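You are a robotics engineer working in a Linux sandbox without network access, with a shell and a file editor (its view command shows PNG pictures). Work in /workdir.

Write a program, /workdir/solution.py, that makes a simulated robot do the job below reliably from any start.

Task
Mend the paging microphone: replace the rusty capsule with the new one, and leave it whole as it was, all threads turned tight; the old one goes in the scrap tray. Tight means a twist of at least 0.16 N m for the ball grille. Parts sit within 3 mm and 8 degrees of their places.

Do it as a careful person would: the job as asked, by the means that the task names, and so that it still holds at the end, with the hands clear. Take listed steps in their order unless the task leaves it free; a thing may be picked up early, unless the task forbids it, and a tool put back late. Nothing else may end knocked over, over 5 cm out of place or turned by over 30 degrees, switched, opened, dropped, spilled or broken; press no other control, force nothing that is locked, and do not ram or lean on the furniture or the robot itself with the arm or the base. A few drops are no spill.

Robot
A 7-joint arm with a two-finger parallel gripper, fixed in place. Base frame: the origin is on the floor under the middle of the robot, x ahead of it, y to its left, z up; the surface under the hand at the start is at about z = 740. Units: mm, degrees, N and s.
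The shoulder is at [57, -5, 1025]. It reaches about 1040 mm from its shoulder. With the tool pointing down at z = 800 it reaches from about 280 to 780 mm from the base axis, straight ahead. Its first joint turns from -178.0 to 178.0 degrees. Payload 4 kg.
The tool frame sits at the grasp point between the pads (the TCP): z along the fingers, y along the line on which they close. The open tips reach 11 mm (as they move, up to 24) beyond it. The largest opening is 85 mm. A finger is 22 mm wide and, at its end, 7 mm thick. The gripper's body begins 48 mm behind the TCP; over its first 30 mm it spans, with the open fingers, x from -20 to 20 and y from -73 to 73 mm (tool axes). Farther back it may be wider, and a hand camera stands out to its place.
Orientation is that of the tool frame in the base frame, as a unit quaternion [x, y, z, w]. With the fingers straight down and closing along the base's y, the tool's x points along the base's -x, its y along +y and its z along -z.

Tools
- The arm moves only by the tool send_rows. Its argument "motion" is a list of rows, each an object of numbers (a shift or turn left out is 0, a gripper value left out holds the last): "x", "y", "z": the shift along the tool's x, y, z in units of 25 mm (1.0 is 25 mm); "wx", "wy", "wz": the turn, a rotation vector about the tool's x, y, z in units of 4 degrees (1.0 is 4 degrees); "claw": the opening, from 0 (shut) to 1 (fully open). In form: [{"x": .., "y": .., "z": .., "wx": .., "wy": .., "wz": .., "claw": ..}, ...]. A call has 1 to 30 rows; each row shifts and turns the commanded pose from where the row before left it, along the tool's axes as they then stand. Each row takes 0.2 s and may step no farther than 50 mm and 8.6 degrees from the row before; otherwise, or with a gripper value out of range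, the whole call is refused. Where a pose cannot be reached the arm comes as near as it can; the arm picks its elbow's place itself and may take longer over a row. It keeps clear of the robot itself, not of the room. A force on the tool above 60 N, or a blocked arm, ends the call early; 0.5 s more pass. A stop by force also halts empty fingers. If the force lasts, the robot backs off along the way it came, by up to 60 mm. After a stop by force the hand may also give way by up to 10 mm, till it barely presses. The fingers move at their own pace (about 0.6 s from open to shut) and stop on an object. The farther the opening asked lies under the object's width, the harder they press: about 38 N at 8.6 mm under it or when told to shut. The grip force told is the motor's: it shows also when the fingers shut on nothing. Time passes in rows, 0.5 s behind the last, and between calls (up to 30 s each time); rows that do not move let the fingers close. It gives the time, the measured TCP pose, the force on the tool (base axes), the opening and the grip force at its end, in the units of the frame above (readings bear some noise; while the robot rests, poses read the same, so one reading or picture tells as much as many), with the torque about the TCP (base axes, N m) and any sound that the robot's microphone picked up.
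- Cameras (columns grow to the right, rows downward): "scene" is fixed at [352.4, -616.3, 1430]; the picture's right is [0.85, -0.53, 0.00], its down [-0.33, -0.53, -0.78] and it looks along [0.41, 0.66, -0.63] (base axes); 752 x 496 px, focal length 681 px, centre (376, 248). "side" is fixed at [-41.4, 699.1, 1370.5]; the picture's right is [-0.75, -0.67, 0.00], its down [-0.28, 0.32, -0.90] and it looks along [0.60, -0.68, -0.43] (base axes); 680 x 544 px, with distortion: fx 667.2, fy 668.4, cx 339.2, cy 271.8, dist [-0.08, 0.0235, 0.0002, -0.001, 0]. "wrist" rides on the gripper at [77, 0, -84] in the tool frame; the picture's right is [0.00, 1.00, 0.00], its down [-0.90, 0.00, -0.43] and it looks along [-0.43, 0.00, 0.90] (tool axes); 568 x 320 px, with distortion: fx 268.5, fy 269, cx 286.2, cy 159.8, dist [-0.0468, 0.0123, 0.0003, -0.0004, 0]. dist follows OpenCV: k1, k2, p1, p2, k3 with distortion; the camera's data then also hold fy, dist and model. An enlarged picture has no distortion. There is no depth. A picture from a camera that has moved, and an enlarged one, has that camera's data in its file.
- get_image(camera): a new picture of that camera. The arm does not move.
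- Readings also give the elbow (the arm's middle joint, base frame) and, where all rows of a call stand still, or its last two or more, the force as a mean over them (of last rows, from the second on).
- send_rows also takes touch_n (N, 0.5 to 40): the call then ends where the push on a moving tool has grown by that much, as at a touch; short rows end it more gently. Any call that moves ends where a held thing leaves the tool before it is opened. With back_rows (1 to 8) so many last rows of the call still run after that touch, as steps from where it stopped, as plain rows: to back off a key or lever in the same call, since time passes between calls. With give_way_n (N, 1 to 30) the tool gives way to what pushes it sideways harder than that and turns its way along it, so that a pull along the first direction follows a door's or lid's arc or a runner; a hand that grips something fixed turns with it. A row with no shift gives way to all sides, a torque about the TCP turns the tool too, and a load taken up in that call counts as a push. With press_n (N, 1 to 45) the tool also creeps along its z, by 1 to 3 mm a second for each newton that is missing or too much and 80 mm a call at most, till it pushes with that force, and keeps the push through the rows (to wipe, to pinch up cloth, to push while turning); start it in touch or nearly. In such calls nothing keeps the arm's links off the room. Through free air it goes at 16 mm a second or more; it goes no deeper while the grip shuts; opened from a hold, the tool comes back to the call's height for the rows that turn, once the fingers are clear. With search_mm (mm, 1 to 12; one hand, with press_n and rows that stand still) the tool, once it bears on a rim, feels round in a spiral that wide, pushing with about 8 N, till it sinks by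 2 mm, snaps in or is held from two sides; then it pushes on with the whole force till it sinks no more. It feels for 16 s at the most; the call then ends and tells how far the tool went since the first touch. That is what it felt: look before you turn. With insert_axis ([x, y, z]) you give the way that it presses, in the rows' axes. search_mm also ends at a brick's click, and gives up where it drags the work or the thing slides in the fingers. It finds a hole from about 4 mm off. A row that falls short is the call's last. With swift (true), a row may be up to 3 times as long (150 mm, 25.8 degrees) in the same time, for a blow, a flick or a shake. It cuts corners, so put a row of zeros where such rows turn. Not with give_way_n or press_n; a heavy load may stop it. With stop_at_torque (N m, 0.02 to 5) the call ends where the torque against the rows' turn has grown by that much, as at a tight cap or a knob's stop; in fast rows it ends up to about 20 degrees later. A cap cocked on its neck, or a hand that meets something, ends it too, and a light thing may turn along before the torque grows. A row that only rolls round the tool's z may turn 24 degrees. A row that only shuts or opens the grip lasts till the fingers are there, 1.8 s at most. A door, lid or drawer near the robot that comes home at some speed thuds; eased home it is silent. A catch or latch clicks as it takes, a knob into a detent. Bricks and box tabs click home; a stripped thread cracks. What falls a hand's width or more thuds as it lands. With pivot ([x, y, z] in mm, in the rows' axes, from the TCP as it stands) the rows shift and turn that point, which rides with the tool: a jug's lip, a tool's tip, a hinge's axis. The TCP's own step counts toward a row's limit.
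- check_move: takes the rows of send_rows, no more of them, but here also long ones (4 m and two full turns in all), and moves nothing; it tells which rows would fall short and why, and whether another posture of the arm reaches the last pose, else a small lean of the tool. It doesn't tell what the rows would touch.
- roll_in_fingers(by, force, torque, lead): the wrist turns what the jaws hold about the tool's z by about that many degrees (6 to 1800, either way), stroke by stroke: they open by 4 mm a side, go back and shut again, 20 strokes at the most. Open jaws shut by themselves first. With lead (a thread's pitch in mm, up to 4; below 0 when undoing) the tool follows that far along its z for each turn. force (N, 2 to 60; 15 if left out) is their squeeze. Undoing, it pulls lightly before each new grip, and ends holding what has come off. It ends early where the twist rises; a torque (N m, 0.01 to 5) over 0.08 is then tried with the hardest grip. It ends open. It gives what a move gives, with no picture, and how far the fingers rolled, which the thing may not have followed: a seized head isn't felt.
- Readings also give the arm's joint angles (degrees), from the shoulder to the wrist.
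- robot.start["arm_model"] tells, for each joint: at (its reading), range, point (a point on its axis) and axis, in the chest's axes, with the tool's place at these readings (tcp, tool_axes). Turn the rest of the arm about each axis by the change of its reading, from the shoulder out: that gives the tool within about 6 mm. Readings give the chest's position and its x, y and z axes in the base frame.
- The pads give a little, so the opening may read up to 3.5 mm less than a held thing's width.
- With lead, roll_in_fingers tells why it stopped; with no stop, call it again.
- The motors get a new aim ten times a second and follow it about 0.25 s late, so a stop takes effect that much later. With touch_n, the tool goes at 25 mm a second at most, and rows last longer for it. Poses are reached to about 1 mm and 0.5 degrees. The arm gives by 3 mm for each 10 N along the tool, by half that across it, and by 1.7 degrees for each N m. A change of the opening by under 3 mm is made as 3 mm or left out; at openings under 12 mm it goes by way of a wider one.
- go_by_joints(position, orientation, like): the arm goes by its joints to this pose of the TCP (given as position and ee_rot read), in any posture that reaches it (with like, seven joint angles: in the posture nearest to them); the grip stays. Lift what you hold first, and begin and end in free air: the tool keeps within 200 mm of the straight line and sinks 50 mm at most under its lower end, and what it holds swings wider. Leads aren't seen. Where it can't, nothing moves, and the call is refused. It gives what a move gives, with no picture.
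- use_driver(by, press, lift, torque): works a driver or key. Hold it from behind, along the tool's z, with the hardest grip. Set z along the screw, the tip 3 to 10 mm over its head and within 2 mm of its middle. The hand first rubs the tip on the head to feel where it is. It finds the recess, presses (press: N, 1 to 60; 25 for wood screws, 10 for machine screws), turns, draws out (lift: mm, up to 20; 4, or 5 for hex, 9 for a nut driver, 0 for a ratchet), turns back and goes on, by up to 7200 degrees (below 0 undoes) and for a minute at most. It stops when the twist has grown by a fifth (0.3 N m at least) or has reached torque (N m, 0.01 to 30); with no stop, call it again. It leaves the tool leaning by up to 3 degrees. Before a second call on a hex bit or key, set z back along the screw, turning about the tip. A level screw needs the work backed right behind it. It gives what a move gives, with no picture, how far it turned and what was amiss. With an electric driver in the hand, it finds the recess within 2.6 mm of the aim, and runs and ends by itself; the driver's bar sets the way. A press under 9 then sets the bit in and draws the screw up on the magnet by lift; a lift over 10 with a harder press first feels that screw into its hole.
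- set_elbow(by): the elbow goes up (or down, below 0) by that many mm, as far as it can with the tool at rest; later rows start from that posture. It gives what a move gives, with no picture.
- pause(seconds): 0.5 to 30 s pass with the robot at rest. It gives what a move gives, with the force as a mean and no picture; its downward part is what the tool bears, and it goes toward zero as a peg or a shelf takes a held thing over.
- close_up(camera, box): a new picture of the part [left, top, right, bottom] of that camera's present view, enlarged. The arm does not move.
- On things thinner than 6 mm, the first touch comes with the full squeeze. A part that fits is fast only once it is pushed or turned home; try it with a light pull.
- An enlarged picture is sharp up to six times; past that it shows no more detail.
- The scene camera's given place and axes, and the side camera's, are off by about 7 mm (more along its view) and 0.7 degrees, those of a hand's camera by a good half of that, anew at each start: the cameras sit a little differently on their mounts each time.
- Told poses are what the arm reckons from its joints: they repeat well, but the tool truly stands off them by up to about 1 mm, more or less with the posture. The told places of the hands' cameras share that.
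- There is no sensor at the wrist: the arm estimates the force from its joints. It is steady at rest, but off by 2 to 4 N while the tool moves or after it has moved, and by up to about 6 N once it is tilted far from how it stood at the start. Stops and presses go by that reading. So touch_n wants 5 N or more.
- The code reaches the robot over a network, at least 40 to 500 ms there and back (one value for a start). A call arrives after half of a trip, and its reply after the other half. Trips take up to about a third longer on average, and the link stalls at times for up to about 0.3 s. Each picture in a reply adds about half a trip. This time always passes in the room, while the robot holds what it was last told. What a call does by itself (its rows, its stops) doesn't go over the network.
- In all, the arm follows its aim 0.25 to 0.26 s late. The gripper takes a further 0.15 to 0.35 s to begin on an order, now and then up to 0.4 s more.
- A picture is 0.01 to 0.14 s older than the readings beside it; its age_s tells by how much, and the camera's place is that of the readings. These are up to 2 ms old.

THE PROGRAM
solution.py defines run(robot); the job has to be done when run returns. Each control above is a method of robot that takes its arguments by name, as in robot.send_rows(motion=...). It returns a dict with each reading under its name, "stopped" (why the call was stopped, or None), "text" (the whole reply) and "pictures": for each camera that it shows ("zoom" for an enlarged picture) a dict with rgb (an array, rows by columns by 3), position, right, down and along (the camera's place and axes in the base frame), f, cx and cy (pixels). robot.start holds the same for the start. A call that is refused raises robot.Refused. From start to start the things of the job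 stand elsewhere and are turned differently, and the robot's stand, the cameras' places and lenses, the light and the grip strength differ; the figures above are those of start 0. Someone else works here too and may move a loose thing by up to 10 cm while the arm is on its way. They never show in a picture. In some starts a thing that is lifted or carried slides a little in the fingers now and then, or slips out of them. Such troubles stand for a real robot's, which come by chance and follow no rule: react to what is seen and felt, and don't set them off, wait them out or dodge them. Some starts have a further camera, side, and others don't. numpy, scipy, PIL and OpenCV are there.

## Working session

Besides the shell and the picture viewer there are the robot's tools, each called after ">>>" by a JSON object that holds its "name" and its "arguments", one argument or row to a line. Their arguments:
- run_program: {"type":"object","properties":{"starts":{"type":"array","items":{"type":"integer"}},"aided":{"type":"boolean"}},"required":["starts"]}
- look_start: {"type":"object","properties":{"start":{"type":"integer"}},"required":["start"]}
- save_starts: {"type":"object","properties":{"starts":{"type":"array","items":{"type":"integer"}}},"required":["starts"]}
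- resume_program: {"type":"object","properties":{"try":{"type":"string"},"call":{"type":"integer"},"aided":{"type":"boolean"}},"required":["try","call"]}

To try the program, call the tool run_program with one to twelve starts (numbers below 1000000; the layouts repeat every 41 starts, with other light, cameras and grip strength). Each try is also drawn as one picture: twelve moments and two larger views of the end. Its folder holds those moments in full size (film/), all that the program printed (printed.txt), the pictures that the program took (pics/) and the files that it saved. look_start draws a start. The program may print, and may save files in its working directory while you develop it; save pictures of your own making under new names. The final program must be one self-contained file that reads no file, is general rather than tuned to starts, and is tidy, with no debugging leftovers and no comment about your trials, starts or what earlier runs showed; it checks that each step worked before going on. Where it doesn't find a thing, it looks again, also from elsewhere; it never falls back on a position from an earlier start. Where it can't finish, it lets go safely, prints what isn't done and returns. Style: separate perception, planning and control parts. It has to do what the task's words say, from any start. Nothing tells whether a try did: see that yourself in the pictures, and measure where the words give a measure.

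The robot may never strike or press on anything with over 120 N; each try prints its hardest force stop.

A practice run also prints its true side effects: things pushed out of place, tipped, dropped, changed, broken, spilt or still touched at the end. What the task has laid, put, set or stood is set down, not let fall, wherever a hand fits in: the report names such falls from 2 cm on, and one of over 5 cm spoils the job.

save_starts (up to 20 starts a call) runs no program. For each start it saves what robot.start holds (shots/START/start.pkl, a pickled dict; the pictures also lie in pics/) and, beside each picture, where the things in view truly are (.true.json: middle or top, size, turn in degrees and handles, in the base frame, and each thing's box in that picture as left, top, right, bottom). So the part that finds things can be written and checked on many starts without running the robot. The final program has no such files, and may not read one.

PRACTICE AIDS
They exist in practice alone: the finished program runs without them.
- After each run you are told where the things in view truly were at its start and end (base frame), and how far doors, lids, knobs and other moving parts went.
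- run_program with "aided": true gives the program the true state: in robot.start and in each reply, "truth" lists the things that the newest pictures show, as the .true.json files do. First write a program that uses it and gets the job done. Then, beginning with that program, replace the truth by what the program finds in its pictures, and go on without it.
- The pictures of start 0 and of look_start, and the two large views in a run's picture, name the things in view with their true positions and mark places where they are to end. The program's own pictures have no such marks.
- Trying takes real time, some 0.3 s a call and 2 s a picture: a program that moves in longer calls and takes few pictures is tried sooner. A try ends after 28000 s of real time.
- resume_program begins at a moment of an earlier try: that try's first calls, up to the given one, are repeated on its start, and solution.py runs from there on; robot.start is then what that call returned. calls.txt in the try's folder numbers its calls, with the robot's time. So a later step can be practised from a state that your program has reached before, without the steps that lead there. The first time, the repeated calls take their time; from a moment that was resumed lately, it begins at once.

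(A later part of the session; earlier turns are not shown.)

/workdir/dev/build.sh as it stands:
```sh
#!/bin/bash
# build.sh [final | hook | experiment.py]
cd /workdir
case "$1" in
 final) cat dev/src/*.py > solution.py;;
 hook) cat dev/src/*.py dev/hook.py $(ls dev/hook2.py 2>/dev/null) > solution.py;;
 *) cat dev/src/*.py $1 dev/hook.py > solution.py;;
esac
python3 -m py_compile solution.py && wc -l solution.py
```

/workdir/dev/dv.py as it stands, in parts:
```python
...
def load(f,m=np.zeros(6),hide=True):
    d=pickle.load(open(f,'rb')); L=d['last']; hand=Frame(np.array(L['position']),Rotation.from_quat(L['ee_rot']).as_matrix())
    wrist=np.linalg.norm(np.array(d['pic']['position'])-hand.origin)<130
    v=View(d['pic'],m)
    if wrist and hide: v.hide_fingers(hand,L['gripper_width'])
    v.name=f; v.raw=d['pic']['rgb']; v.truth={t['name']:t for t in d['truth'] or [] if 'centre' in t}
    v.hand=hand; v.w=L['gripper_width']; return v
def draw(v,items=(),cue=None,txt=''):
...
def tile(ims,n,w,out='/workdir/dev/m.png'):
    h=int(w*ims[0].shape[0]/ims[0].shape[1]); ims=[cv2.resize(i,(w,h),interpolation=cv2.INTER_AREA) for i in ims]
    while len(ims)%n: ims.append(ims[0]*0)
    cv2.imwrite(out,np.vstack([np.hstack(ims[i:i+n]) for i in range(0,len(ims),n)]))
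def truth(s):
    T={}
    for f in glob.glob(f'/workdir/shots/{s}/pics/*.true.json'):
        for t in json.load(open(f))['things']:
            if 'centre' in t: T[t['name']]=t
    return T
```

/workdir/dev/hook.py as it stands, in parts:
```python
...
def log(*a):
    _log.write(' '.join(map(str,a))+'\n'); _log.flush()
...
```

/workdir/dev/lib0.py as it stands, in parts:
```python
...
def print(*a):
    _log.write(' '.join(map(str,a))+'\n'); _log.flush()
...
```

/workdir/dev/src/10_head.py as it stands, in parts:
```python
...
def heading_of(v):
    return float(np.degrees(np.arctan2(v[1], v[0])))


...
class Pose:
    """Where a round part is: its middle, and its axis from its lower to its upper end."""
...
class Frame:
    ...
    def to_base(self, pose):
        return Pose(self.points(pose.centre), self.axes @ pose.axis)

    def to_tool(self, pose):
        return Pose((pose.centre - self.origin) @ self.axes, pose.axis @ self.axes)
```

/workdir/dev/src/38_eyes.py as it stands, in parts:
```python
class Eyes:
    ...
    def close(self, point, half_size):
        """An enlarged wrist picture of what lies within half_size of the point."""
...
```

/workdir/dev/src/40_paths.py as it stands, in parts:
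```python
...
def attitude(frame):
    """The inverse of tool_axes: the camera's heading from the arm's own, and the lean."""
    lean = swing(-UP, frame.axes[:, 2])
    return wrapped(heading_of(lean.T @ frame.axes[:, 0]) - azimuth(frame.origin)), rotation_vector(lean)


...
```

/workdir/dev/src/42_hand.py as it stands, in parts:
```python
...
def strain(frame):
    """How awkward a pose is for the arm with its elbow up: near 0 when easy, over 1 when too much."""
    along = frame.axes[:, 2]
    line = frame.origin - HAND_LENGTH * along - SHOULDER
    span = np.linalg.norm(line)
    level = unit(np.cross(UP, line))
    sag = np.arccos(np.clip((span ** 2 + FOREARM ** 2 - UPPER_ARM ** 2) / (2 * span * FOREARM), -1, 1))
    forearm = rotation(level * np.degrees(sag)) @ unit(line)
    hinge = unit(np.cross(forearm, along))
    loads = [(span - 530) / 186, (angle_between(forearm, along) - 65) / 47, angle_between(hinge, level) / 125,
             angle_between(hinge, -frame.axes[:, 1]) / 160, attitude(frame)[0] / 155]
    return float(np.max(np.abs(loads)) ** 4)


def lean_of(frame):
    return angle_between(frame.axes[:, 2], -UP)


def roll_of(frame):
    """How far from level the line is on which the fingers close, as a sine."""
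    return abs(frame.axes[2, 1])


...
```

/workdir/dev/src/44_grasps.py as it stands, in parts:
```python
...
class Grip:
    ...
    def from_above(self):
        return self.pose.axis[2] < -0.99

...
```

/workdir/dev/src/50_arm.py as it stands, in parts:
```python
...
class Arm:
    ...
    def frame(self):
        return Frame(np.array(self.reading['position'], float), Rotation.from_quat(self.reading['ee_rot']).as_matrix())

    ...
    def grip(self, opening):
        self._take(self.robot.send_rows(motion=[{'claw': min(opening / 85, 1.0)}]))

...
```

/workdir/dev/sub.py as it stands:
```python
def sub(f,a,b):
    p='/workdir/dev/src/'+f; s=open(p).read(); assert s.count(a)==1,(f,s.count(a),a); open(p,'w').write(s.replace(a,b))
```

```bash
cd /workdir; python3 - <<'EOF'
exec(open('/workdir/dev/sub.py').read())
f='44_grasps.py'
sub(f,"return self.pose.axis[2] < -0.99","return self.pose.axis[2] < -0.8")
f='42_hand.py'
sub(f,"float(np.max(np.abs(loads)) ** 4)","float(np.sum(np.power(loads, 6)))")
sub(f,"(span - 530) / 186","(span - 530) / 187")
EOF
cat > dev/hook2.py <<'EOF'
def _T(n):
    t=ROBOT.truth.get(n); return None if t is None else np.array(t['centre'])
def _err(part,pose):
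    if pose is None: return 'None'
    t=ROBOT.truth.get(part.name)
    return f"{pose.centre} tilt{pose.tilt:.0f} h{heading_of(pose.axis):.0f}"+(f" err{pose.centre-t['centre']} ttilt{t['tilt']}" if t else '')
def _wrap(cls,name,after=None,before=None):
    fn=getattr(cls,name)
    def w(self,*a,**k):
        old=ROBOT.tag; ROBOT.tag=name
        if before: before(self,*a,**k)
        try: r=fn(self,*a,**k)
        except Mishap as e:
            if not hasattr(e,'seen'): e.seen=1; log('!! MISHAP in',name,e)
            raise
        finally: ROBOT.tag=old
        if after: after(self,r,*a,**k)
        return r
    setattr(cls,name,w)
def _cal(s,r):
    b=s.bench; log('# cal mount',np.array2string(s.eyes.first_view.mount,precision=2),'mic',b.microphone,'board',b.board.centre,'tray',b.tray and b.tray.centre,'holder',b.holder and b.holder.centre,'cap',b.loose.get(NEW_CAPSULE) and b.loose[NEW_CAPSULE].centre)
_wrap(Scout,'calibrate',_cal)
_wrap(Scout,'examine',lambda s,r,part,point: log('# examine',part.name,point,'->',_err(part,r)))
_wrap(Scout,'look_again',lambda s,r,part,pose: log('# again',part.name,_err(part,r),'d',r.centre-pose.centre))
_wrap(Scout,'inspect_neck',lambda s,r: log('# neck',r[0] and r[0].name,r[0] and _err(*r)))
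_wrap(Scout,'find_microphone',lambda s,r,*a: log('# mic',s.bench.microphone,_T('paging microphone'),ROBOT.truth.get('paging microphone',{}).get('yaw')))
_wrap(Scout,'find_tray',lambda s,r: log('# tray',s.bench.tray.centre,_T('scrap tray')))
for _n in 'take_off scrap fit_capsule press_capsule fit_foam fit_grille tighten'.split():
    _wrap(Repair,_n,before=lambda s,_n=_n: log('## STEP',_n,[p.name for p in s.bench.stack],s.arm.sounds,'t',s.arm.reading['t']))
_wrap(Repair,'twist_at_stop',lambda s,r: log('# twist',round(r,2)))
_wrap(Repair,'back_off')
_wrap(Carrier,'lower',lambda s,r,*a,**k: log('# lower',round(r,1)))
def _inhand(s,*a,**k):
    g=s.grip
    if not g: return
    c=s.arm.frame.to_base(g.pose); _EYES[0].close(c.centre,g.part.radius+14); t=ROBOT.truth.get(g.part.name)
    log('# inhand',g.part.name,g.pose.centre,np.array2string(g.pose.axis,precision=2),'slide',t and s.arm.frame.to_tool(Pose(np.array(t['centre']))).centre-g.pose.centre,'tilt',round(c.tilt),t and t['tilt'])
_wrap(Carrier,'lower',before=_inhand)
_EYES=[]; _wrap(Eyes,'__init__',lambda s,r,*a: _EYES.append(s))
_pg=plan_grasps
def plan_grasps(*a):
    G=_pg(*a)
    for g in G[:1]:
        ax=g.grip.pose.axis; log('# plan',len(G),f"sl{np.degrees(np.arccos(-ax[2])):.0f}{'E' if abs(ax[1])>.5 else ''} le{lean_of(g.frame):.0f} tw{attitude(g.frame)[0]:.0f} ro{roll_of(g.frame):.2f} op{g.opening:.0f} c{g.cost:.1f} strain{strain(g.frame):.2f}")
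    return G
EOF
dev/build.sh hook
```

```text
1619 solution.py
```

>>> {"name": "run_program", "arguments": {
  "starts": [0,3,2,7],
  "aided": true
}}

```text
start 0: the program ran to its end; ended at 1771 s after 1041 calls; force stops 0; side effects: none; picture: runs/013_start0/film.png
truly, at the start (base frame, mm): new capsule middle [696.0, -209.0, 759.0], turned 106.0 degrees; ball grille middle [685.0, -120.0, 863.0], turned -90.0 degrees; scrap tray top [690.0, 50.0, 753.0], turned -90.0 degrees; scrap tray middle [690.0, 50.0, 760.0], turned -90.0 degrees; paging microphone middle [685.0, -120.0, 797.0], turned -90.0 degrees; microphone board middle [730.0, -120.0, 744.0], turned -90.0 degrees
truly, at the end (base frame, mm): new capsule middle [684.0, -121.0, 855.0], turned -148.0 degrees; ball grille middle [684.0, -121.0, 863.0], turned 80.0 degrees; rusty capsule middle [534.0, 0.0, 755.0], turned -119.0 degrees; scrap tray top [690.0, 50.0, 753.0], turned -90.0 degrees; paging microphone middle [684.0, -121.0, 797.0], turned -90.0 degrees; microphone board middle [730.0, -120.0, 744.0], turned -90.0 degrees; capsule holder middle [690.0, -270.0, 754.0], turned -90.0 degrees; scrap tray middle [690.0, 50.0, 760.0], turned -90.0 degrees; microphone leaflet middle [1014.0, -115.0, 873.0], turned -90.0 degrees
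Starting the step over: the rusty capsule cannot be taken where it lies
Starting the step over: the rusty capsule cannot be taken where it lies
Starting the step over: the rusty capsule cannot be taken where it lies
Starting the step over: the rusty capsule is nowhere to be seen
Starting the step over: the rusty capsule cannot be taken where it lies
Starting the step over: the rusty capsule cannot be taken where it lies
Starting the step over: the rusty capsule cannot be taken where it lies
Starting the step over: the rusty capsule cannot be taken where it lies
Starting the step over: the rusty capsule cannot be taken where it lies
Starting the step over: the rusty capsule cannot be taken where it lies
Starting the step over: the rusty capsule cannot be taken where it lies
The microphone is mended.

start 3: the program ran to its end; ended at 2626 s after 1735 calls; force stops 0; side effects: none; picture: runs/013_start3/film.png
truly, at the start (base frame, mm): new capsule middle [690.0, -320.0, 769.0], turned -90.0 degrees; ball grille middle [685.0, -170.0, 863.0], turned -90.0 degrees; scrap tray top [690.0, 0.0, 753.0], turned -90.0 degrees
truly, at the end (base frame, mm): new capsule middle [685.0, -171.0, 855.0], turned -59.0 degrees; ball grille middle [547.0, -108.0, 764.0], turned -115.0 degrees; rusty capsule middle [552.0, -145.0, 750.0], turned -43.0 degrees; scrap tray top [690.0, -1.0, 753.0], turned -90.0 degrees; scrap tray middle [690.0, -1.0, 760.0], turned -90.0 degrees; paging microphone middle [685.0, -171.0, 797.0], turned -90.0 degrees; microphone board middle [730.0, -170.0, 744.0], turned -90.0 degrees; red t-shirt middle [938.0, 318.0, 790.0], its own corners (two of the hem, then the upper outer ends) [[1061.0, 322.0, 746.0], [924.0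, 308.0, 745.0], [1052.0, 378.0, 745.0], [1007.0, 261.0, 745.0]], the middle of its top edge [802.0, 351.0, 748.0], 11% lying open; microphone leaflet middle [979.0, -163.0, 873.0], turned -93.0 degrees; laundry tub middle [935.0, 323.0, 780.0], turned -90.0 degrees; capsule holder middle [690.0, -320.0, 754.0], turned -90.0 degrees
Starting the step over: the foam liner is nowhere to be seen
Starting the step over: the foam liner has been moved
Starting the step over: the foam liner is nowhere to be seen
Starting the step over: the foam liner is nowhere to be seen
Starting the step over: the foam liner has been moved
Starting the step over: the foam liner is nowhere to be seen
Starting the step over: the foam liner is nowhere to be seen
Starting the step over: the foam liner is nowhere to be seen
Starting the step over: the foam liner is nowhere to be seen
Starting the step over: the foam liner is nowhere to be seen
Starting the step over: the foam liner is nowhere to be seen
Starting the step over: the foam liner is nowhere to be seen
Starting the step over: the foam liner is nowhere to be seen
Starting the step over: the foam liner is nowhere to be seen
Starting the step over: the foam liner is nowhere to be seen
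Starting the step over: the foam liner is nowhere to be seen
Starting the step over: the foam liner is nowhere to be seen
Starting the step over: the foam liner is nowhere to be seen
Starting the step over: the foam liner is nowhere to be seen
Starting the step over: the fingers did not close on the foam liner
Starting the step over: the foam liner is nowhere to be seen
Starting the step over: the foam liner is nowhere to be seen
Starting the step over: the foam liner is nowhere to be seen
Starting the step over: the foam liner is nowhere to be seen
Not done: the foam liner is not on; the ball grille is not on; the ball grille is not tight

start 2: the program ran to its end; ended at 764 s after 464 calls; force stops 0; side effects: none; picture: runs/013_start2/film.png
truly, at the start (base frame, mm): new capsule middle [649.0, -335.0, 759.0], turned 12.0 degrees; ball grille middle [635.0, -220.0, 863.0], turned -90.0 degrees; scrap tray top [640.0, -50.0, 753.0], turned -90.0 degrees; scrap tray middle [640.0, -50.0, 760.0], turned -90.0 degrees
truly, at the end (base frame, mm): new capsule middle [634.0, -221.0, 855.0], turned 81.0 degrees; ball grille middle [634.0, -221.0, 863.0], turned 65.0 degrees; rusty capsule middle [481.0, -99.0, 755.0], turned -108.0 degrees; scrap tray top [640.0, -50.0, 753.0], turned -90.0 degrees; paging microphone middle [634.0, -221.0, 797.0], turned -90.0 degrees; microphone board middle [680.0, -220.0, 744.0], turned -90.0 degrees; capsule holder middle [640.0, -370.0, 754.0], turned -90.0 degrees; scrap tray middle [640.0, -50.0, 760.0], turned -90.0 degrees; microphone leaflet middle [956.0, -229.0, 873.0], turned -90.0 degrees
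Starting the step over: the rusty capsule cannot be taken where it lies
Starting the step over: the rusty capsule cannot be taken where it lies
Starting the step over: the rusty capsule cannot be taken where it lies
Starting the step over: the rusty capsule cannot be taken where it lies
The microphone is mended.

start 7: the program ran to its end; ended at 485 s after 288 calls; force stops 0; side effects: none; picture: runs/013_start7/film.png
truly, at the start (base frame, mm): new capsule middle [613.0, -342.0, 759.0], turned 94.0 degrees; ball grille middle [585.0, -120.0, 863.0], turned -90.0 degrees; scrap tray top [590.0, 50.0, 753.0], turned -90.0 degrees; paging microphone middle [585.0, -120.0, 797.0], turned -90.0 degrees; capsule holder middle [590.0, -270.0, 754.0], turned -90.0 degrees; microphone board middle [630.0, -120.0, 744.0], turned -90.0 degrees; scrap tray middle [590.0, 50.0, 760.0], turned -90.0 degrees
truly, at the end (base frame, mm): new capsule middle [584.0, -120.0, 855.0], turned 90.0 degrees; ball grille middle [584.0, -120.0, 863.0], turned 80.0 degrees; rusty capsule middle [432.0, -2.0, 755.0], turned -118.0 degrees; scrap tray top [590.0, 50.0, 753.0], turned -90.0 degrees; paging microphone middle [584.0, -120.0, 797.0], turned -90.0 degrees; microphone board middle [630.0, -120.0, 744.0], turned -90.0 degrees; capsule holder middle [590.0, -270.0, 754.0], turned -90.0 degrees; scrap tray middle [590.0, 50.0, 760.0], turned -90.0 degrees; microphone leaflet middle [896.0, -131.0, 873.0], turned -95.0 degrees
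Starting the step over: the fingers did not close on the foam liner
The microphone is mended.
```

```bash
cd /workdir; grep -E "^#|^!!" runs/013_start7/log.txt | cut -c1-190
```

```text
# cal mount [ 1.48 -3.52  4.24 -0.04  0.13  0.03] mic [ 584.6 -120.   749. ] board [ 632.3 -119.8  749. ] tray [588.1  51.7 771. ] holder [ 591. -270.  760.] cap [ 614.6 -351.1  759. ]
# mic [ 584.8 -120.2  749. ] [ 585. -120.  797.] -90.0
# mic [ 584.7 -119.9  749. ] [ 585. -120.  797.] -90.0
# neck ball grille [ 584.9 -120.1  863.9] tilt0 h0 err[-0.1 -0.1  0.9] ttilt0
## STEP take_off ['rusty capsule', 'foam liner', 'ball grille'] [] t 35.5
# inhand ball grille [0. 0. 4.] [-0. -0. -1.] slide [-0.1  0.  -0.1] tilt 0 4
# lower -0.4
# mic [ 584.2 -120.9  749. ] [ 585. -120.  797.] -90.0
# mic [ 584.  -120.2  749. ] [ 585. -120.  797.] -90.0
# neck foam liner [ 584.8 -120.1  859.7] tilt0 h-175 err[-0.2 -0.1 -0.3] ttilt0
## STEP take_off ['rusty capsule', 'foam liner'] [] t 122.6
# inhand foam liner [ 0.   0.  14.5] [-0. -0. -1.] slide [ 1.1  0.1 -0.7] tilt 0 0
# lower -1.3
# mic [ 585.3 -120.   749. ] [ 585. -120.  797.] -90.0
# mic [ 584.1 -120.4  749. ] [ 585. -120.  797.] -90.0
# neck new capsule [ 584.6 -120.6  855.8] tilt2 h92 err[-27.4 221.4  96.8] ttilt90
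## STEP take_off ['rusty capsule', 'new capsule'] [] t 151.2
# inhand new capsule [ 0.  0. 20.] [-0. -0. -1.] slide [358.1 143.6  26.9] tilt 0 90
# lower 2.1
# mic [ 584.6 -120.9  749. ] [ 585. -120.  797.] -90.0
# mic [ 584.4 -120.4  749. ] [ 585. -120.  797.] -90.0
# neck None None
## STEP take_off ['rusty capsule'] ['pop'] t 180.3
# mic [ 584.1 -120.8  749. ] [ 585. -120.  797.] -90.0
# mic [ 584.5 -120.8  749. ] [ 585. -120.  797.] -90.0
# neck None None
## STEP scrap [] ['pop'] t 198.5
# tray [588.8  49.7 771. ] [590.  50. 760.]
# mic [ 584.1 -120.6  749. ] [ 585. -120.  797.] -90.0
# mic [ 584.4 -121.   749. ] [ 585. -120.  797.] -90.0
# neck None None
## STEP fit_capsule [] ['pop'] t 211.3
# examine new capsule [431.2  -1.6 755.5] -> None
# examine new capsule [ 613.5 -350.2  759. ] -> [ 611.3 -342.   758. ] tilt91 h-89 err[-0.7 -0.  -1. ] ttilt90
# plan 12 sl75 le19 tw125 ro0.17 op34 c4.5 strain0.88
# again new capsule [ 611.4 -342.2  758. ] tilt91 h-90 err[-0.6 -0.2 -1. ] ttilt90 d [ 0.1 -0.2  0. ]
# mic [ 584.6 -119.5  749. ] [ 585. -120.  797.] -90.0
# inhand new capsule [ 4.3 -0.  23.7] [-0.97  0.   -0.26] slide [ 0.4  0.3 -0.3] tilt 0 1
# lower 0.4
# mic [ 584.2 -120.8  749. ] [ 585. -120.  797.] -90.0
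# mic [ 584.1 -120.6  749. ] [ 585. -120.  797.] -90.0
# neck new capsule [ 584.2 -120.1  854.8] tilt1 h-12 err[-0.8 -0.1 -1.2] ttilt0
## STEP press_capsule ['new capsule'] ['pop'] t 268.8
# lower 1.0
# mic [ 584.4 -120.3  749. ] [ 585. -120.  797.] -90.0
# mic [ 584.5 -120.4  749. ] [ 585. -120.  797.] -90.0
# neck new capsule [ 584.5 -120.5  854.3] tilt1 h-23 err[-0.5 -0.5 -0.7] ttilt0
## STEP fit_foam ['new capsule'] ['pop', 'snap'] t 287.2
# examine foam liner [ 447.8 -181.4  754.5] -> [ 448.4 -182.8  754.1] tilt0 h0 err[-0.6 -0.8  0.1] ttilt0
# plan 12 sl0 le0 tw-35 ro0.00 op43 c0.5 strain0.17
# again foam liner [ 448.1 -183.3  754.1] tilt0 h0 err[-0.9 -1.3  0.1] ttilt0 d [-0.4 -0.5  0. ]
!! MISHAP in fit_foam the fingers did not close on the foam liner
# mic [ 584.8 -119.9  749. ] [ 585. -120.  797.] -90.0
# mic [ 584.4 -120.4  749. ] [ 585. -120.  797.] -90.0
# neck new capsule [ 584.3 -120.6  853.8] tilt1 h-22 err[-0.7 -0.6 -1.2] ttilt0
## STEP fit_foam ['new capsule'] ['pop', 'snap'] t 318.8
# examine foam liner [ 448.4 -182.8  754.1] -> [ 446.9 -183.8  754. ] tilt0 h0 err[-0.1 -0.8  0. ] ttilt0
# plan 12 sl0 le0 tw-35 ro0.00 op43 c0.5 strain0.18
# again foam liner [ 446.9 -183.7  754. ] tilt0 h0 err[-0.1 -0.7  0. ] ttilt0 d [-0.  0.  0.]
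# mic [ 584.8 -120.   749. ] [ 585. -120.  797.] -90.0
# inhand foam liner [-0.2 -0.  14. ] [-0. -0. -1.] slide [-0.3 -0.4 -0.6] tilt 0 0
# lower -1.1
# mic [ 584.5 -120.4  749. ] [ 585. -120.  797.] -90.0
# mic [ 584.5 -120.3  749. ] [ 585. -120.  797.] -90.0
# neck foam liner [ 584.2 -120.4  859.6] tilt1 h147 err[-0.8 -0.4 -0.4] ttilt0
## STEP fit_grille ['new capsule', 'foam liner'] ['pop', 'snap'] t 357.1
# examine ball grille [446.8 -61.4 765. ] -> [445.7 -62.9 762.9] tilt0 h0 err[-0.3  0.1 -1.1] ttilt0
# plan 12 sl0 le0 tw-51 ro0.00 op85 c0.7 strain0.49
# again ball grille [445.7 -62.1 762.9] tilt0 h0 err[-0.3  0.9 -1.1] ttilt0 d [0.  0.8 0. ]
# mic [ 584.7 -120.4  749. ] [ 585. -120.  797.] -90.0
# inhand ball grille [0.5 0.  3.7] [-0. -0. -1.] slide [ 1.4  0.4 -1.6] tilt 0 0
# lower 0.8
# twist 0.23
# twist 0.69
# mic [ 584.1 -120.9  749. ] [ 584. -120.  797.] -90.0
# mic [ 583.9 -120.7  749. ] [ 584. -120.  797.] -90.0
# neck ball grille [ 584.2 -120.9  863.7] tilt0 h0 err[ 0.2 -0.9  0.7] ttilt0
```

```bash
cd /workdir; grep -B4 -A3 "MISHAP" runs/013_start7/log.txt | cut -c1-190; echo; grep -A45 "# inhand ball grille \[0.5" runs/013_start7/log.txt | cut -c1-170; echo; grep -E "^#|^!!" runs/013_start3/log.txt | grep -v "# mic" | cut -c1-170 | head -42
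```

```text
  [192] pic wrist [236, 130, 329, 224]
# again foam liner [ 448.1 -183.3  754.1] tilt0 h0 err[-0.9 -1.3  0.1] ttilt0 d [-0.4 -0.5  0. ]
  [193] n9 {'touch_n': 8} t 306.6 p [447.5, -183.7, 768.3] tw-34 le0 F [1.0, 0.0, 1.4] Tz 0.04 w 43.7 0.2 q [-34, 41, -12, 109, 15, 32, -48] 
  [194] n1 claw24.5  t 308.5 p [447.3, -183.7, 768.5] tw-34 le0 F [0.95, -0.06, 1.49] Tz 0.03 w 25.2 0.2 q [-34, 41, -12, 109, 15, 32, -48] stopped in row 1: the held thing left the tool; th
!! MISHAP in fit_foam the fingers did not close on the foam liner
  [195] n1 claw37.2  t 309.7 p [447.3, -183.7, 768.5] tw-34 le0 F [0.95, -0.07, 1.4] Tz 0.03 w 37.2 0.0 q [-34, 41, -12, 109, 15, 32, -48] 
  [196] n2  t 310.8 p [447.3, -183.4, 813.7] tw-35 le0 F [0.2, 0.4, -0.9] Tz -0.07 w 37.2 0.1 q [-35, 35, -14, 108, 13, 38, -46] 
  [197] n6  t 312.7 p [447.3, -183.9, 939.0] tw-34 le0 F [0.6, -0.3, -1.7] Tz -0.1 w 37.2 0.1 q [-37, 24, -16, 99, 7, 59, -41] 

# inhand ball grille [0.5 0.  3.7] [-0. -0. -1.] slide [ 1.4  0.4 -1.6] tilt 0 0
  [250] n17 {'touch_n': 6} t 388.6 p [585.1, -120.0, 872.4] tw150 le0 F [0.1, -0.2, 2.0] Tz -0.1 w 51.5 36.6 q [-40, 52, -55, 80, 44, 70, 118] stopped in row 17: the forc
  [251] n2 {'touch_n': 6} t 389.7 p [585.7, -120.9, 868.5] tw150 le0 F [3.2, 0.1, 1.4] Tz -0.03 w 51.5 36.1 q [-40, 52, -55, 80, 44, 69, 118] 
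# lower 0.8
  [252] n14 {'press_n': 5, 'stop_at_torque': 0.35} t 398.2 p [586.2, -120.0, 867.6] tw-150 le0 F [1.0, 1.3, 4.6] Tz -0.1 w 51.2 36.1 q [2, 42, 25, 82, -19, 60, -135] 
  [253] n1 claw66.0  t 399.9 p [586.1, -120.1, 867.6] tw-150 le0 F [0.83, 0.15, -0.27] Tz -0.11 w 66.0 0.1 q [2, 42, 25, 82, -19, 60, -135] 
  [254] n14  t 404.9 p [584.4, -121.5, 864.7] tw150 le0 F [1.8, -0.9, -1.2] Tz 0.01 w 66.0 0.0 q [-45, 61, -71, 81, 58, 78, 110] 
  [255] n1  t 405.7 p [584.1, -121.5, 865.7] tw150 le0 F [1.8, -1.1, -1.4] Tz -0.02 w 66.0 0.0 q [-45, 61, -71, 81, 58, 78, 110] 
  [256] n1 claw0.0  t 407.7 p [584.8, -120.2, 866.3] tw150 le0 F [3.93, -0.34, -1.42] Tz 0.04 w 51.2 36.5 q [-45, 61, -71, 81, 58, 78, 110] 
  [257] n20 {'stop_at_torque': 0.3} t 412.7 p [584.9, -120.6, 865.7] tw-150 le0 F [2.5, 1.2, 1.5] Tz 0.01 w 51.2 36.8 q [17, 51, 59, 84, -45, 70, -116] 
  [258] n1 claw66.0  t 413.9 p [584.0, -121.4, 863.5] tw-150 le0 F [1.76, 0.27, 0.25] Tz 0.02 w 66.0 0.0 q [18, 51, 59, 84, -45, 70, -116] 
  [259] n14  t 418.8 p [584.1, -121.8, 864.5] tw150 le0 F [1.0, -0.2, -1.2] Tz -0.08 w 66.0 0.1 q [-43, 56, -61, 81, 50, 72, 115] 
  [260] n1  t 419.6 p [583.9, -120.1, 869.4] tw150 le0 F [0.8, 1.1, -1.3] Tz -0.03 w 66.0 0.0 q [-43, 55, -61, 81, 49, 72, 115] 
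  [261] n1 claw0.0  t 421.3 p [584.2, -119.8, 869.7] tw150 le0 F [1.12, 0.77, -0.75] Tz -0.02 w 51.5 36.9 q [-43, 56, -61, 80, 49, 73, 115] 
  [262] n30 {'stop_at_torque': 0.3} t 428.0 p [585.5, -120.3, 869.6] tw30 le0 F [4.3, -0.3, 1.3] Tz -0.05 w 51.5 36.1 q [-32, 45, -34, 81, 26, 62, 10] 
  [263] n30 {'stop_at_torque': 0.3} t 435.4 p [584.2, -121.3, 869.3] tw-90 le0 F [1.6, -2.7, 0.5] Tz -0.01 w 51.5 37.1 q [-15, 40, -3, 82, 2, 58, -91] 
  [264] n15 {'stop_at_torque': 0.3} t 439.0 p [583.7, -120.8, 869.0] tw-150 le0 F [1.0, -2.0, -1.0] Tz -0.02 w 51.5 36.6 q [-6, 40, 13, 82, -9, 58, -142] 
  [265] n1 claw66.0  t 440.2 p [584.3, -120.1, 869.8] tw-150 le0 F [1.67, -0.61, -2.23] Tz -0.06 w 66.0 0.1 q [-6, 40, 13, 82, -9, 59, -142] 
  [266] n14  t 445.4 p [584.0, -120.5, 869.7] tw150 le0 F [2.1, -0.2, -0.3] Tz -0.03 w 66.0 0.1 q [-46, 63, -75, 80, 60, 81, 109] 
  [267] n1  t 446.2 p [584.4, -120.3, 871.7] tw150 le0 F [1.2, 0.2, -1.7] Tz -0.06 w 66.0 0.1 q [-46, 63, -75, 80, 60, 82, 109] 
  [268] n1 claw0.0  t 447.9 p [584.3, -120.5, 872.1] tw150 le0 F [1.3, 0.16, -1.71] Tz -0.07 w 51.5 37.2 q [-46, 63, -75, 80, 60, 82, 109] 
  [269] n30 {'stop_at_torque': 0.3} t 456.1 p [584.6, -120.5, 871.7] tw30 le0 F [2.0, -1.1, -1.4] Tz -0.04 w 51.5 36.4 q [-39, 51, -52, 80, 41, 69, 0] 
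  [270] n30 {'stop_at_torque': 0.3} t 461.8 p [584.6, -120.7, 871.6] tw-33 le0 F [0.4, 0.4, -0.4] Tz -0.35 w 50.7 35.6 q [-33, 46, -37, 80, 29, 63, -55] stopped in row 18
  [271] n2  t 462.8 p [584.6, -120.8, 871.6] tw-36 le0 F [0.9, -0.4, -0.8] Tz 0.14 w 50.4 33.6 q [-33, 46, -36, 80, 28, 63, -57] 
  [272] n1 claw66.0  t 464.0 p [584.7, -120.8, 871.6] tw-37 le0 F [0.77, -0.23, -0.8] Tz -0.09 w 66.3 0.0 q [-33, 46, -36, 80, 28, 63, -58] 
# twist 0.23
  [273] n1 claw66.0  t 464.8 p [584.7, -120.8, 871.6] tw-37 le0 F [0.72, -0.11, -0.83] Tz -0.09 w 66.3 0.0 q [-33, 46, -36, 80, 28, 63, -58] 
  [274] n9  t 468.4 p [584.7, -120.7, 871.5] tw151 le0 F [0.4, 0.3, -0.5] Tz 0.03 w 66.3 0.0 q [-46, 68, -83, 80, 66, 87, 106] 
  [275] n1  t 469.2 p [584.5, -120.0, 869.4] tw150 le0 F [0.7, -0.9, 0.9] Tz 0.09 w 66.3 0.0 q [-46, 68, -82, 80, 67, 87, 106] 
  [276] n1 claw0.0  t 470.9 p [584.3, -120.2, 869.8] tw150 le0 F [0.5, -1.21, 1.73] Tz 0.05 w 51.2 36.5 q [-46, 68, -82, 80, 67, 87, 106] 
  [277] n30 {'stop_at_torque': 0.3} t 472.7 p [584.0, -119.5, 869.6] tw139 le0 F [1.3, -0.9, -0.2] Tz -0.25 w 49.9 32.9 q [-46, 66, -80, 80, 65, 85, 95] stopped in row 4:
  [278] n2  t 473.7 p [583.9, -119.3, 869.5] tw137 le0 F [1.0, -2.4, -0.7] Tz 0.72 w 49.9 33.2 q [-46, 66, -80, 80, 65, 85, 93] 
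  [279] n1 claw66.0  t 474.9 p [584.3, -119.7, 869.5] tw135 le0 F [0.76, -1.4, -0.82] Tz 0.03 w 66.0 0.1 q [-46, 66, -80, 80, 64, 85, 92] 
# twist 0.69
  [280] n1 claw78.0  t 476.1 p [584.3, -119.7, 869.6] tw135 le0 F [0.98, -1.23, -0.66] Tz 0.03 w 78.0 0.0 q [-46, 66, -80, 80, 64, 85, 92] 
  [281] n2  t 477.1 p [583.7, -120.0, 914.5] tw135 le0 F [1.0, -0.5, 0.1] Tz -0.01 w 78.0 0.0 q [-46, 63, -82, 77, 62, 89, 94] 
  [282] n1  t 477.9 p [583.9, -119.9, 939.5] tw135 le0 F [1.8, -1.0, -1.6] Tz 0.0 w 78.0 0.0 q [-46, 61, -83, 75, 60, 91, 95] 
  [283] n11  t 480.8 p [584.9, -120.5, 938.9] tw55 le0 F [1.1, -1.1, -0.4] Tz 0.13 w 78.0 0.0 q [-44, 54, -69, 74, 49, 84, 21] 
  [284] pic wrist [212, 46, 355, 189]
# mic [ 584.1 -120.9  749. ] [ 584. -120.  797.] -90.0
  [285] pic wrist [224, 108, 342, 226]
  [286] n15  t 484.7 p [584.3, -121.1, 939.2] tw-55 le0 F [0.2, -0.5, -0.5] Tz -0.05 w 78.0 0.0 q [-36, 43, -45, 75, 30, 74, -77] 
  [287] pic wrist [213, 46, 355, 189]
# mic [ 583.9 -120.7  749. ] [ 584. -120.  797.] -90.0
  [288] pic wrist [225, 107, 342, 225]
# neck ball grille [ 584.2 -120.9  863.7] tilt0 h0 err[ 0.2 -0.9  0.7] ttilt0

# cal mount [-1.    1.67  2.03  0.08 -0.1  -0.06] mic [ 684.2 -169.   749. ] board [ 731.9 -167.7  749. ] tray [690.1   2.9 771. ] holder [ 688.7 -319.   760. ] cap [ 688
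# neck ball grille [ 684.8 -169.   865. ] tilt0 h0 err[-0.2  1.   2. ] ttilt0
## STEP take_off ['rusty capsule', 'foam liner', 'ball grille'] [] t 35.7
# inhand ball grille [0. 0. 4.] [-0. -0. -1.] slide [-0.6  0.5  1.7] tilt 0 0
# lower 1.2
# neck new capsule [ 684.1 -170.5  857.1] tilt1 h104 err[ -5.9 149.5  88.1] ttilt0
## STEP take_off ['rusty capsule', 'foam liner', 'new capsule'] ['pop'] t 124.8
# inhand new capsule [ 0.  0. 20.] [-0. -0. -1.] slide [170.8   8.6  17.6] tilt 0 0
# lower 0.8
# neck None None
## STEP take_off ['rusty capsule'] ['pop'] t 152.4
# neck None None
## STEP scrap [] ['pop'] t 170.1
# tray [688.    0.5 771. ] [690.   0. 760.]
# neck None None
## STEP fit_capsule [] ['pop'] t 182.8
# examine new capsule [ 546.7 -227.2  755.5] -> None
# examine new capsule [ 688.5 -315.4  759. ] -> [ 689.6 -319.3  768.8] tilt0 h0 err[-0.4  0.7 -0.2] ttilt0
# plan 12 sl0 le0 tw-3 ro0.00 op34 c1.5 strain0.79
# again new capsule [ 689.8 -319.2  768.8] tilt0 h0 err[-0.2  0.8 -0.2] ttilt0 d [0.2 0.  0. ]
# inhand new capsule [-0.1 -0.  20.7] [-0. -0. -1.] slide [ 0.8  1.2 -0.9] tilt 0 0
# lower 0.5
# neck new capsule [ 684.1 -169.6  856.5] tilt1 h-81 err[-0.9  0.4  0.5] ttilt0
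## STEP press_capsule ['new capsule'] ['pop'] t 230.8
# lower -0.5
# neck new capsule [ 684.1 -169.9  855.5] tilt1 h-53 err[-0.9  1.1  0.5] ttilt0
## STEP fit_foam ['new capsule'] ['pop', 'snap'] t 248.1
# examine foam liner [717.5  61.1 762.5] -> None
# examine foam liner [ 604.8 -260.8  762.5] -> None
# examine foam liner [ 546.3 -226.6  762.5] -> None
# examine foam liner [606.2 -21.1 762.5] -> None
# examine foam liner [ 547.1 -226.6  762.5] -> None
# examine foam liner [ 546.  -225.6  762.5] -> None
# examine foam liner [ 605.2 -256.2  762.5] -> None
# examine foam liner [606.1 -81.  762.5] -> None
# examine foam liner [ 545.2 -221.2  762.5] -> None
# examine foam liner [759.   73.5 762.5] -> None
# examine foam liner [726.1  73.6 762.5] -> None
!! MISHAP in fit_foam the foam liner is nowhere to be seen
# neck new capsule [ 684.2 -169.8  855.4] tilt0 h-27 err[-0.8  1.2  0.4] ttilt0
## STEP fit_foam ['new capsule'] ['pop', 'snap'] t 358.1
# examine foam liner [717.6  61.3 762.5] -> None
```

```bash
cd /workdir; sed -n '/## STEP take_off/,/# inhand/p' runs/013_start3/log.txt | head -44 | cut -c1-150; cat > dev/t9.py <<'EOF'
exec(open('/workdir/dev/dv.py').read())
fs=sorted(glob.glob('runs/013_start3/p0*.pkl'))
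ims=[]
for f in fs:
    if 'lower' in f or 'take_off' in f or 'inspect' in f:
        v=load(f); ims.append(draw(v,txt=f.split('/')[-1])); print(f,{k:(t['centre'],t['tilt']) for k,t in v.truth.items() if 'foam' in k or 'rusty' in k})
tile(ims[:8],4,400)
EOF
python3 dev/t9.py
```

```text
## STEP take_off ['rusty capsule', 'foam liner', 'ball grille'] [] t 35.7
  [27] n1 claw85.0  t 36.8 p [684.5, -169.1, 939.1] tw55 le0 F [0.76, -0.57, 0.26] Tz -0.14 w 85.1 0.0 q [-24, 56, -29, 42, 23, 87, 45] 
  [28] n28  t 43.0 p [684.4, -168.4, 939.3] tw-150 le0 F [1.5, 0.1, 0.2] Tz -0.16 w 85.1 0.0 q [-12, 52, 9, 44, -7, 84, -147] 
  [29] n2  t 44.0 p [684.1, -168.8, 913.7] tw-150 le0 F [0.5, 0.0, 1.5] Tz -0.15 w 85.1 0.1 q [-12, 53, 9, 47, -7, 80, -147] 
  [30] n9 {'touch_n': 8} t 46.3 p [683.7, -169.0, 868.3] tw-150 le0 F [1.5, 0.3, 2.5] Tz -0.12 w 85.1 0.1 q [-12, 55, 9, 51, -8, 74, -146] 
  [31] n1 claw0.0  t 48.4 p [683.9, -169.2, 869.3] tw-150 le0 F [2.1, 0.32, 1.45] Tz -0.18 w 49.9 42.5 q [-12, 55, 9, 52, -8, 74, -146] 
  [32] n14  t 53.9 p [684.2, -168.3, 870.3] tw150 le0 F [1.9, 4.0, -0.3] Tz -0.24 w 49.9 42.3 q [-32, 64, -54, 50, 48, 83, 129] 
  [33] n4 {'touch_n': 6} t 55.4 p [684.2, -168.3, 870.3] tw150 le0 F [1.7, 1.6, -0.1] Tz -0.13 w 49.9 42.2 q [-32, 64, -54, 50, 47, 83, 129] stopped i
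  [34] n1 claw66.0  t 56.5 p [683.7, -169.4, 869.8] tw150 le0 F [2.38, 1.49, 0.33] Tz -0.11 w 65.6 0.0 q [-32, 64, -54, 50, 47, 83, 129] 
  [35] n14  t 61.8 p [683.8, -169.9, 870.4] tw-151 le0 F [1.2, -0.1, 0.4] Tz -0.1 w 65.6 0.0 q [3, 61, 51, 52, -44, 82, -130] 
  [36] n1  t 62.6 p [684.1, -170.2, 869.6] tw-150 le0 F [0.8, -0.1, 0.6] Tz -0.13 w 65.6 0.0 q [2, 61, 51, 52, -43, 82, -130] 
  [37] n1 claw0.0  t 64.5 p [684.0, -169.4, 869.9] tw-151 le0 F [1.1, 1.48, 0.66] Tz -0.15 w 49.9 43.6 q [2, 61, 51, 52, -43, 82, -130] 
  [38] n14  t 69.8 p [684.0, -168.5, 871.0] tw150 le0 F [0.1, 4.4, 0.8] Tz -0.05 w 49.9 43.3 q [-33, 65, -58, 50, 51, 84, 127] 
  [39] n4 {'touch_n': 6} t 71.1 p [684.0, -168.6, 871.0] tw150 le0 F [2.3, 3.0, 0.6] Tz -0.05 w 49.9 43.8 q [-33, 65, -58, 50, 50, 84, 127] stopped in
  [40] n1 claw66.0  t 72.3 p [683.8, -170.1, 871.1] tw150 le0 F [1.18, 1.45, 1.39] Tz -0.08 w 65.9 0.1 q [-33, 65, -58, 50, 50, 84, 127] 
  [41] n14  t 77.5 p [683.9, -170.5, 871.2] tw-150 le0 F [0.8, 1.2, 1.1] Tz 0.05 w 65.9 0.1 q [3, 61, 53, 53, -45, 83, -129] 
  [42] n1  t 78.3 p [683.7, -170.2, 870.8] tw-150 le0 F [1.6, 0.9, 1.8] Tz 0.01 w 65.6 0.0 q [3, 61, 53, 53, -45, 83, -129] 
  [43] n1 claw0.0  t 80.1 p [684.2, -169.3, 870.4] tw-150 le0 F [0.73, 2.11, 1.61] Tz -0.09 w 49.9 43.7 q [3, 61, 53, 52, -45, 83, -129] 
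  [44] n14  t 85.4 p [684.2, -169.2, 871.4] tw150 le0 F [1.0, 5.0, -1.5] Tz -0.06 w 49.9 43.8 q [-34, 67, -65, 50, 57, 87, 125] 
  [45] n4 {'touch_n': 6} t 86.8 p [684.1, -169.2, 871.3] tw150 le0 F [0.6, 3.6, 1.1] Tz -0.13 w 49.9 44.0 q [-34, 67, -65, 50, 57, 87, 126] stopped in
  [46] n1 claw66.0  t 88.8 p [684.2, -169.3, 871.5] tw151 le0 F [1.13, 1.25, 0.81] Tz -0.1 w 65.6 0.1 q [-34, 67, -64, 50, 56, 87, 126] 
  [47] n14  t 94.1 p [684.3, -170.2, 871.4] tw-151 le0 F [0.8, 0.0, 1.7] Tz -0.19 w 65.6 0.0 q [3, 61, 53, 52, -45, 83, -130] 
  [48] n1  t 94.9 p [684.1, -170.5, 871.4] tw-151 le0 F [1.1, 0.2, 1.1] Tz -0.21 w 65.6 0.0 q [3, 61, 53, 52, -45, 83, -129] 
  [49] n1 claw0.0  t 96.6 p [684.0, -169.8, 871.8] tw-150 le0 F [0.64, 2.66, 1.49] Tz -0.08 w 49.9 43.1 q [3, 61, 53, 52, -45, 84, -129] 
  [50] n14  t 101.8 p [684.3, -169.6, 873.8] tw150 le0 F [-0.5, 4.7, 1.1] Tz -0.12 w 49.9 43.6 q [-34, 67, -63, 49, 54, 87, 126] 
  [51] n4 {'touch_n': 6} t 103.2 p [684.1, -171.3, 881.0] tw150 le0 F [2.1, 1.1, -1.0] Tz -0.13 w 49.9 43.3 q [-34, 66, -62, 48, 54, 87, 126]  heard: 
  [52] n7 {'give_way_n': 2} t 105.2 p [683.6, -171.4, 930.4] tw150 le1 F [0.2, -0.3, 0.5] Tz -0.12 w 49.9 43.0 q [-32, 63, -63, 44, 52, 92, 129] 
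  [53] check_move every row is in reach
  [54] n20  t 109.9 p [547.1, -106.8, 930.2] tw2 le0 F [1.8, -0.6, 0.5] Tz -0.07 w 49.9 43.3 q [-35, 37, -39, 85, 25, 66, -18] 
  [55] n6  t 111.7 p [547.7, -106.6, 800.7] tw2 le0 F [2.4, 0.1, 0.8] Tz -0.16 w 49.9 43.2 q [-32, 47, -33, 93, 32, 50, -24] 
  [56] pic wrist [196, 137, 384, 320]
# inhand ball grille [0. 0. 4.] [-0. -0. -1.] slide [-0.6  0.5  1.7] tilt 0 0
## STEP take_off ['rusty capsule', 'foam liner', 'new capsule'] ['pop'] t 124.8
  [67] n1 claw40.0  t 126.6 p [683.0, -170.4, 938.9] tw-55 le0 F [0.93, 0.62, 0.61] Tz 0.07 w 40.0 0.1 q [-24, 54, -26, 43, 21, 85, -64] 
  [68] n8  t 128.8 p [683.4, -170.1, 938.9] tw0 le0 F [0.7, 1.6, 1.2] Tz -0.1 w 40.0 0.0 q [-26, 56, -36, 43, 29, 87, -12] 
  [69] n1  t 129.6 p [684.3, -169.7, 922.1] tw0 le0 F [1.3, 1.3, 1.0] Tz -0.18 w 40.0 0.1 q [-26, 57, -35, 45, 29, 85, -13] 
  [70] n10 {'touch_n': 8} t 132.1 p [683.4, -169.7, 876.8] tw0 le0 F [2.0, 1.1, 1.8] Tz -0.1 w 40.0 0.2 q [-27, 59, -34, 50, 29, 78, -14] 
  [71] n1 claw0.0  t 133.3 p [683.4, -169.6, 877.0] tw0 le0 F [2.0, 1.16, 2.03] Tz -0.09 w 19.5 43.9 q [-27, 59, -34, 50, 29, 78, -14] 
  [72] n6 {'give_way_n': 2} t 135.1 p [683.8, -169.8, 922.9] tw0 le1 F [0.8, 0.5, 0.1] Tz -0.06 w 19.5 43.7 q [-27, 56, -35, 47, 28, 82, -12] 
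  [73] check_move every row is in reach
  [74] n1  t 136.1 p [683.1, -169.7, 930.3] tw0 le1 F [1.1, 0.5, 0.7] Tz -0.1 w 19.5 43.4 q [-27, 56, -35, 46, 27, 84, -12] 
  [75] n6  t 137.9 p [546.1, -227.3, 930.5] tw-5 le0 F [1.6, 0.3, 1.6] Tz 0.02 w 19.5 44.0 q [-44, 40, -34, 77, 23, 69, -22] 
  [76] n5  t 139.4 p [546.5, -226.8, 806.1] tw-5 le0 F [1.1, 0.9, 1.8] Tz -0.09 w 19.5 43.6 q [-42, 49, -30, 85, 28, 53, -27] 
  [77] pic wrist [239, 157, 340, 259]
runs/013_start3/p023inspect_neck.pkl {}
runs/013_start3/p026inspect_neck.pkl {}
runs/013_start3/p056lower.pkl {}
runs/013_start3/p063inspect_neck.pkl {'rusty capsule': ([685.0, -171.0, 856.0], 0)}
runs/013_start3/p066inspect_neck.pkl {'rusty capsule': ([685.0, -171.0, 856.0], 0)}
runs/013_start3/p077lower.pkl {'rusty capsule': ([548.0, -228.0, 785.0], 0)}
runs/013_start3/p084inspect_neck.pkl {}
runs/013_start3/p087inspect_neck.pkl {}
runs/013_start3/p098inspect_neck.pkl {}
```

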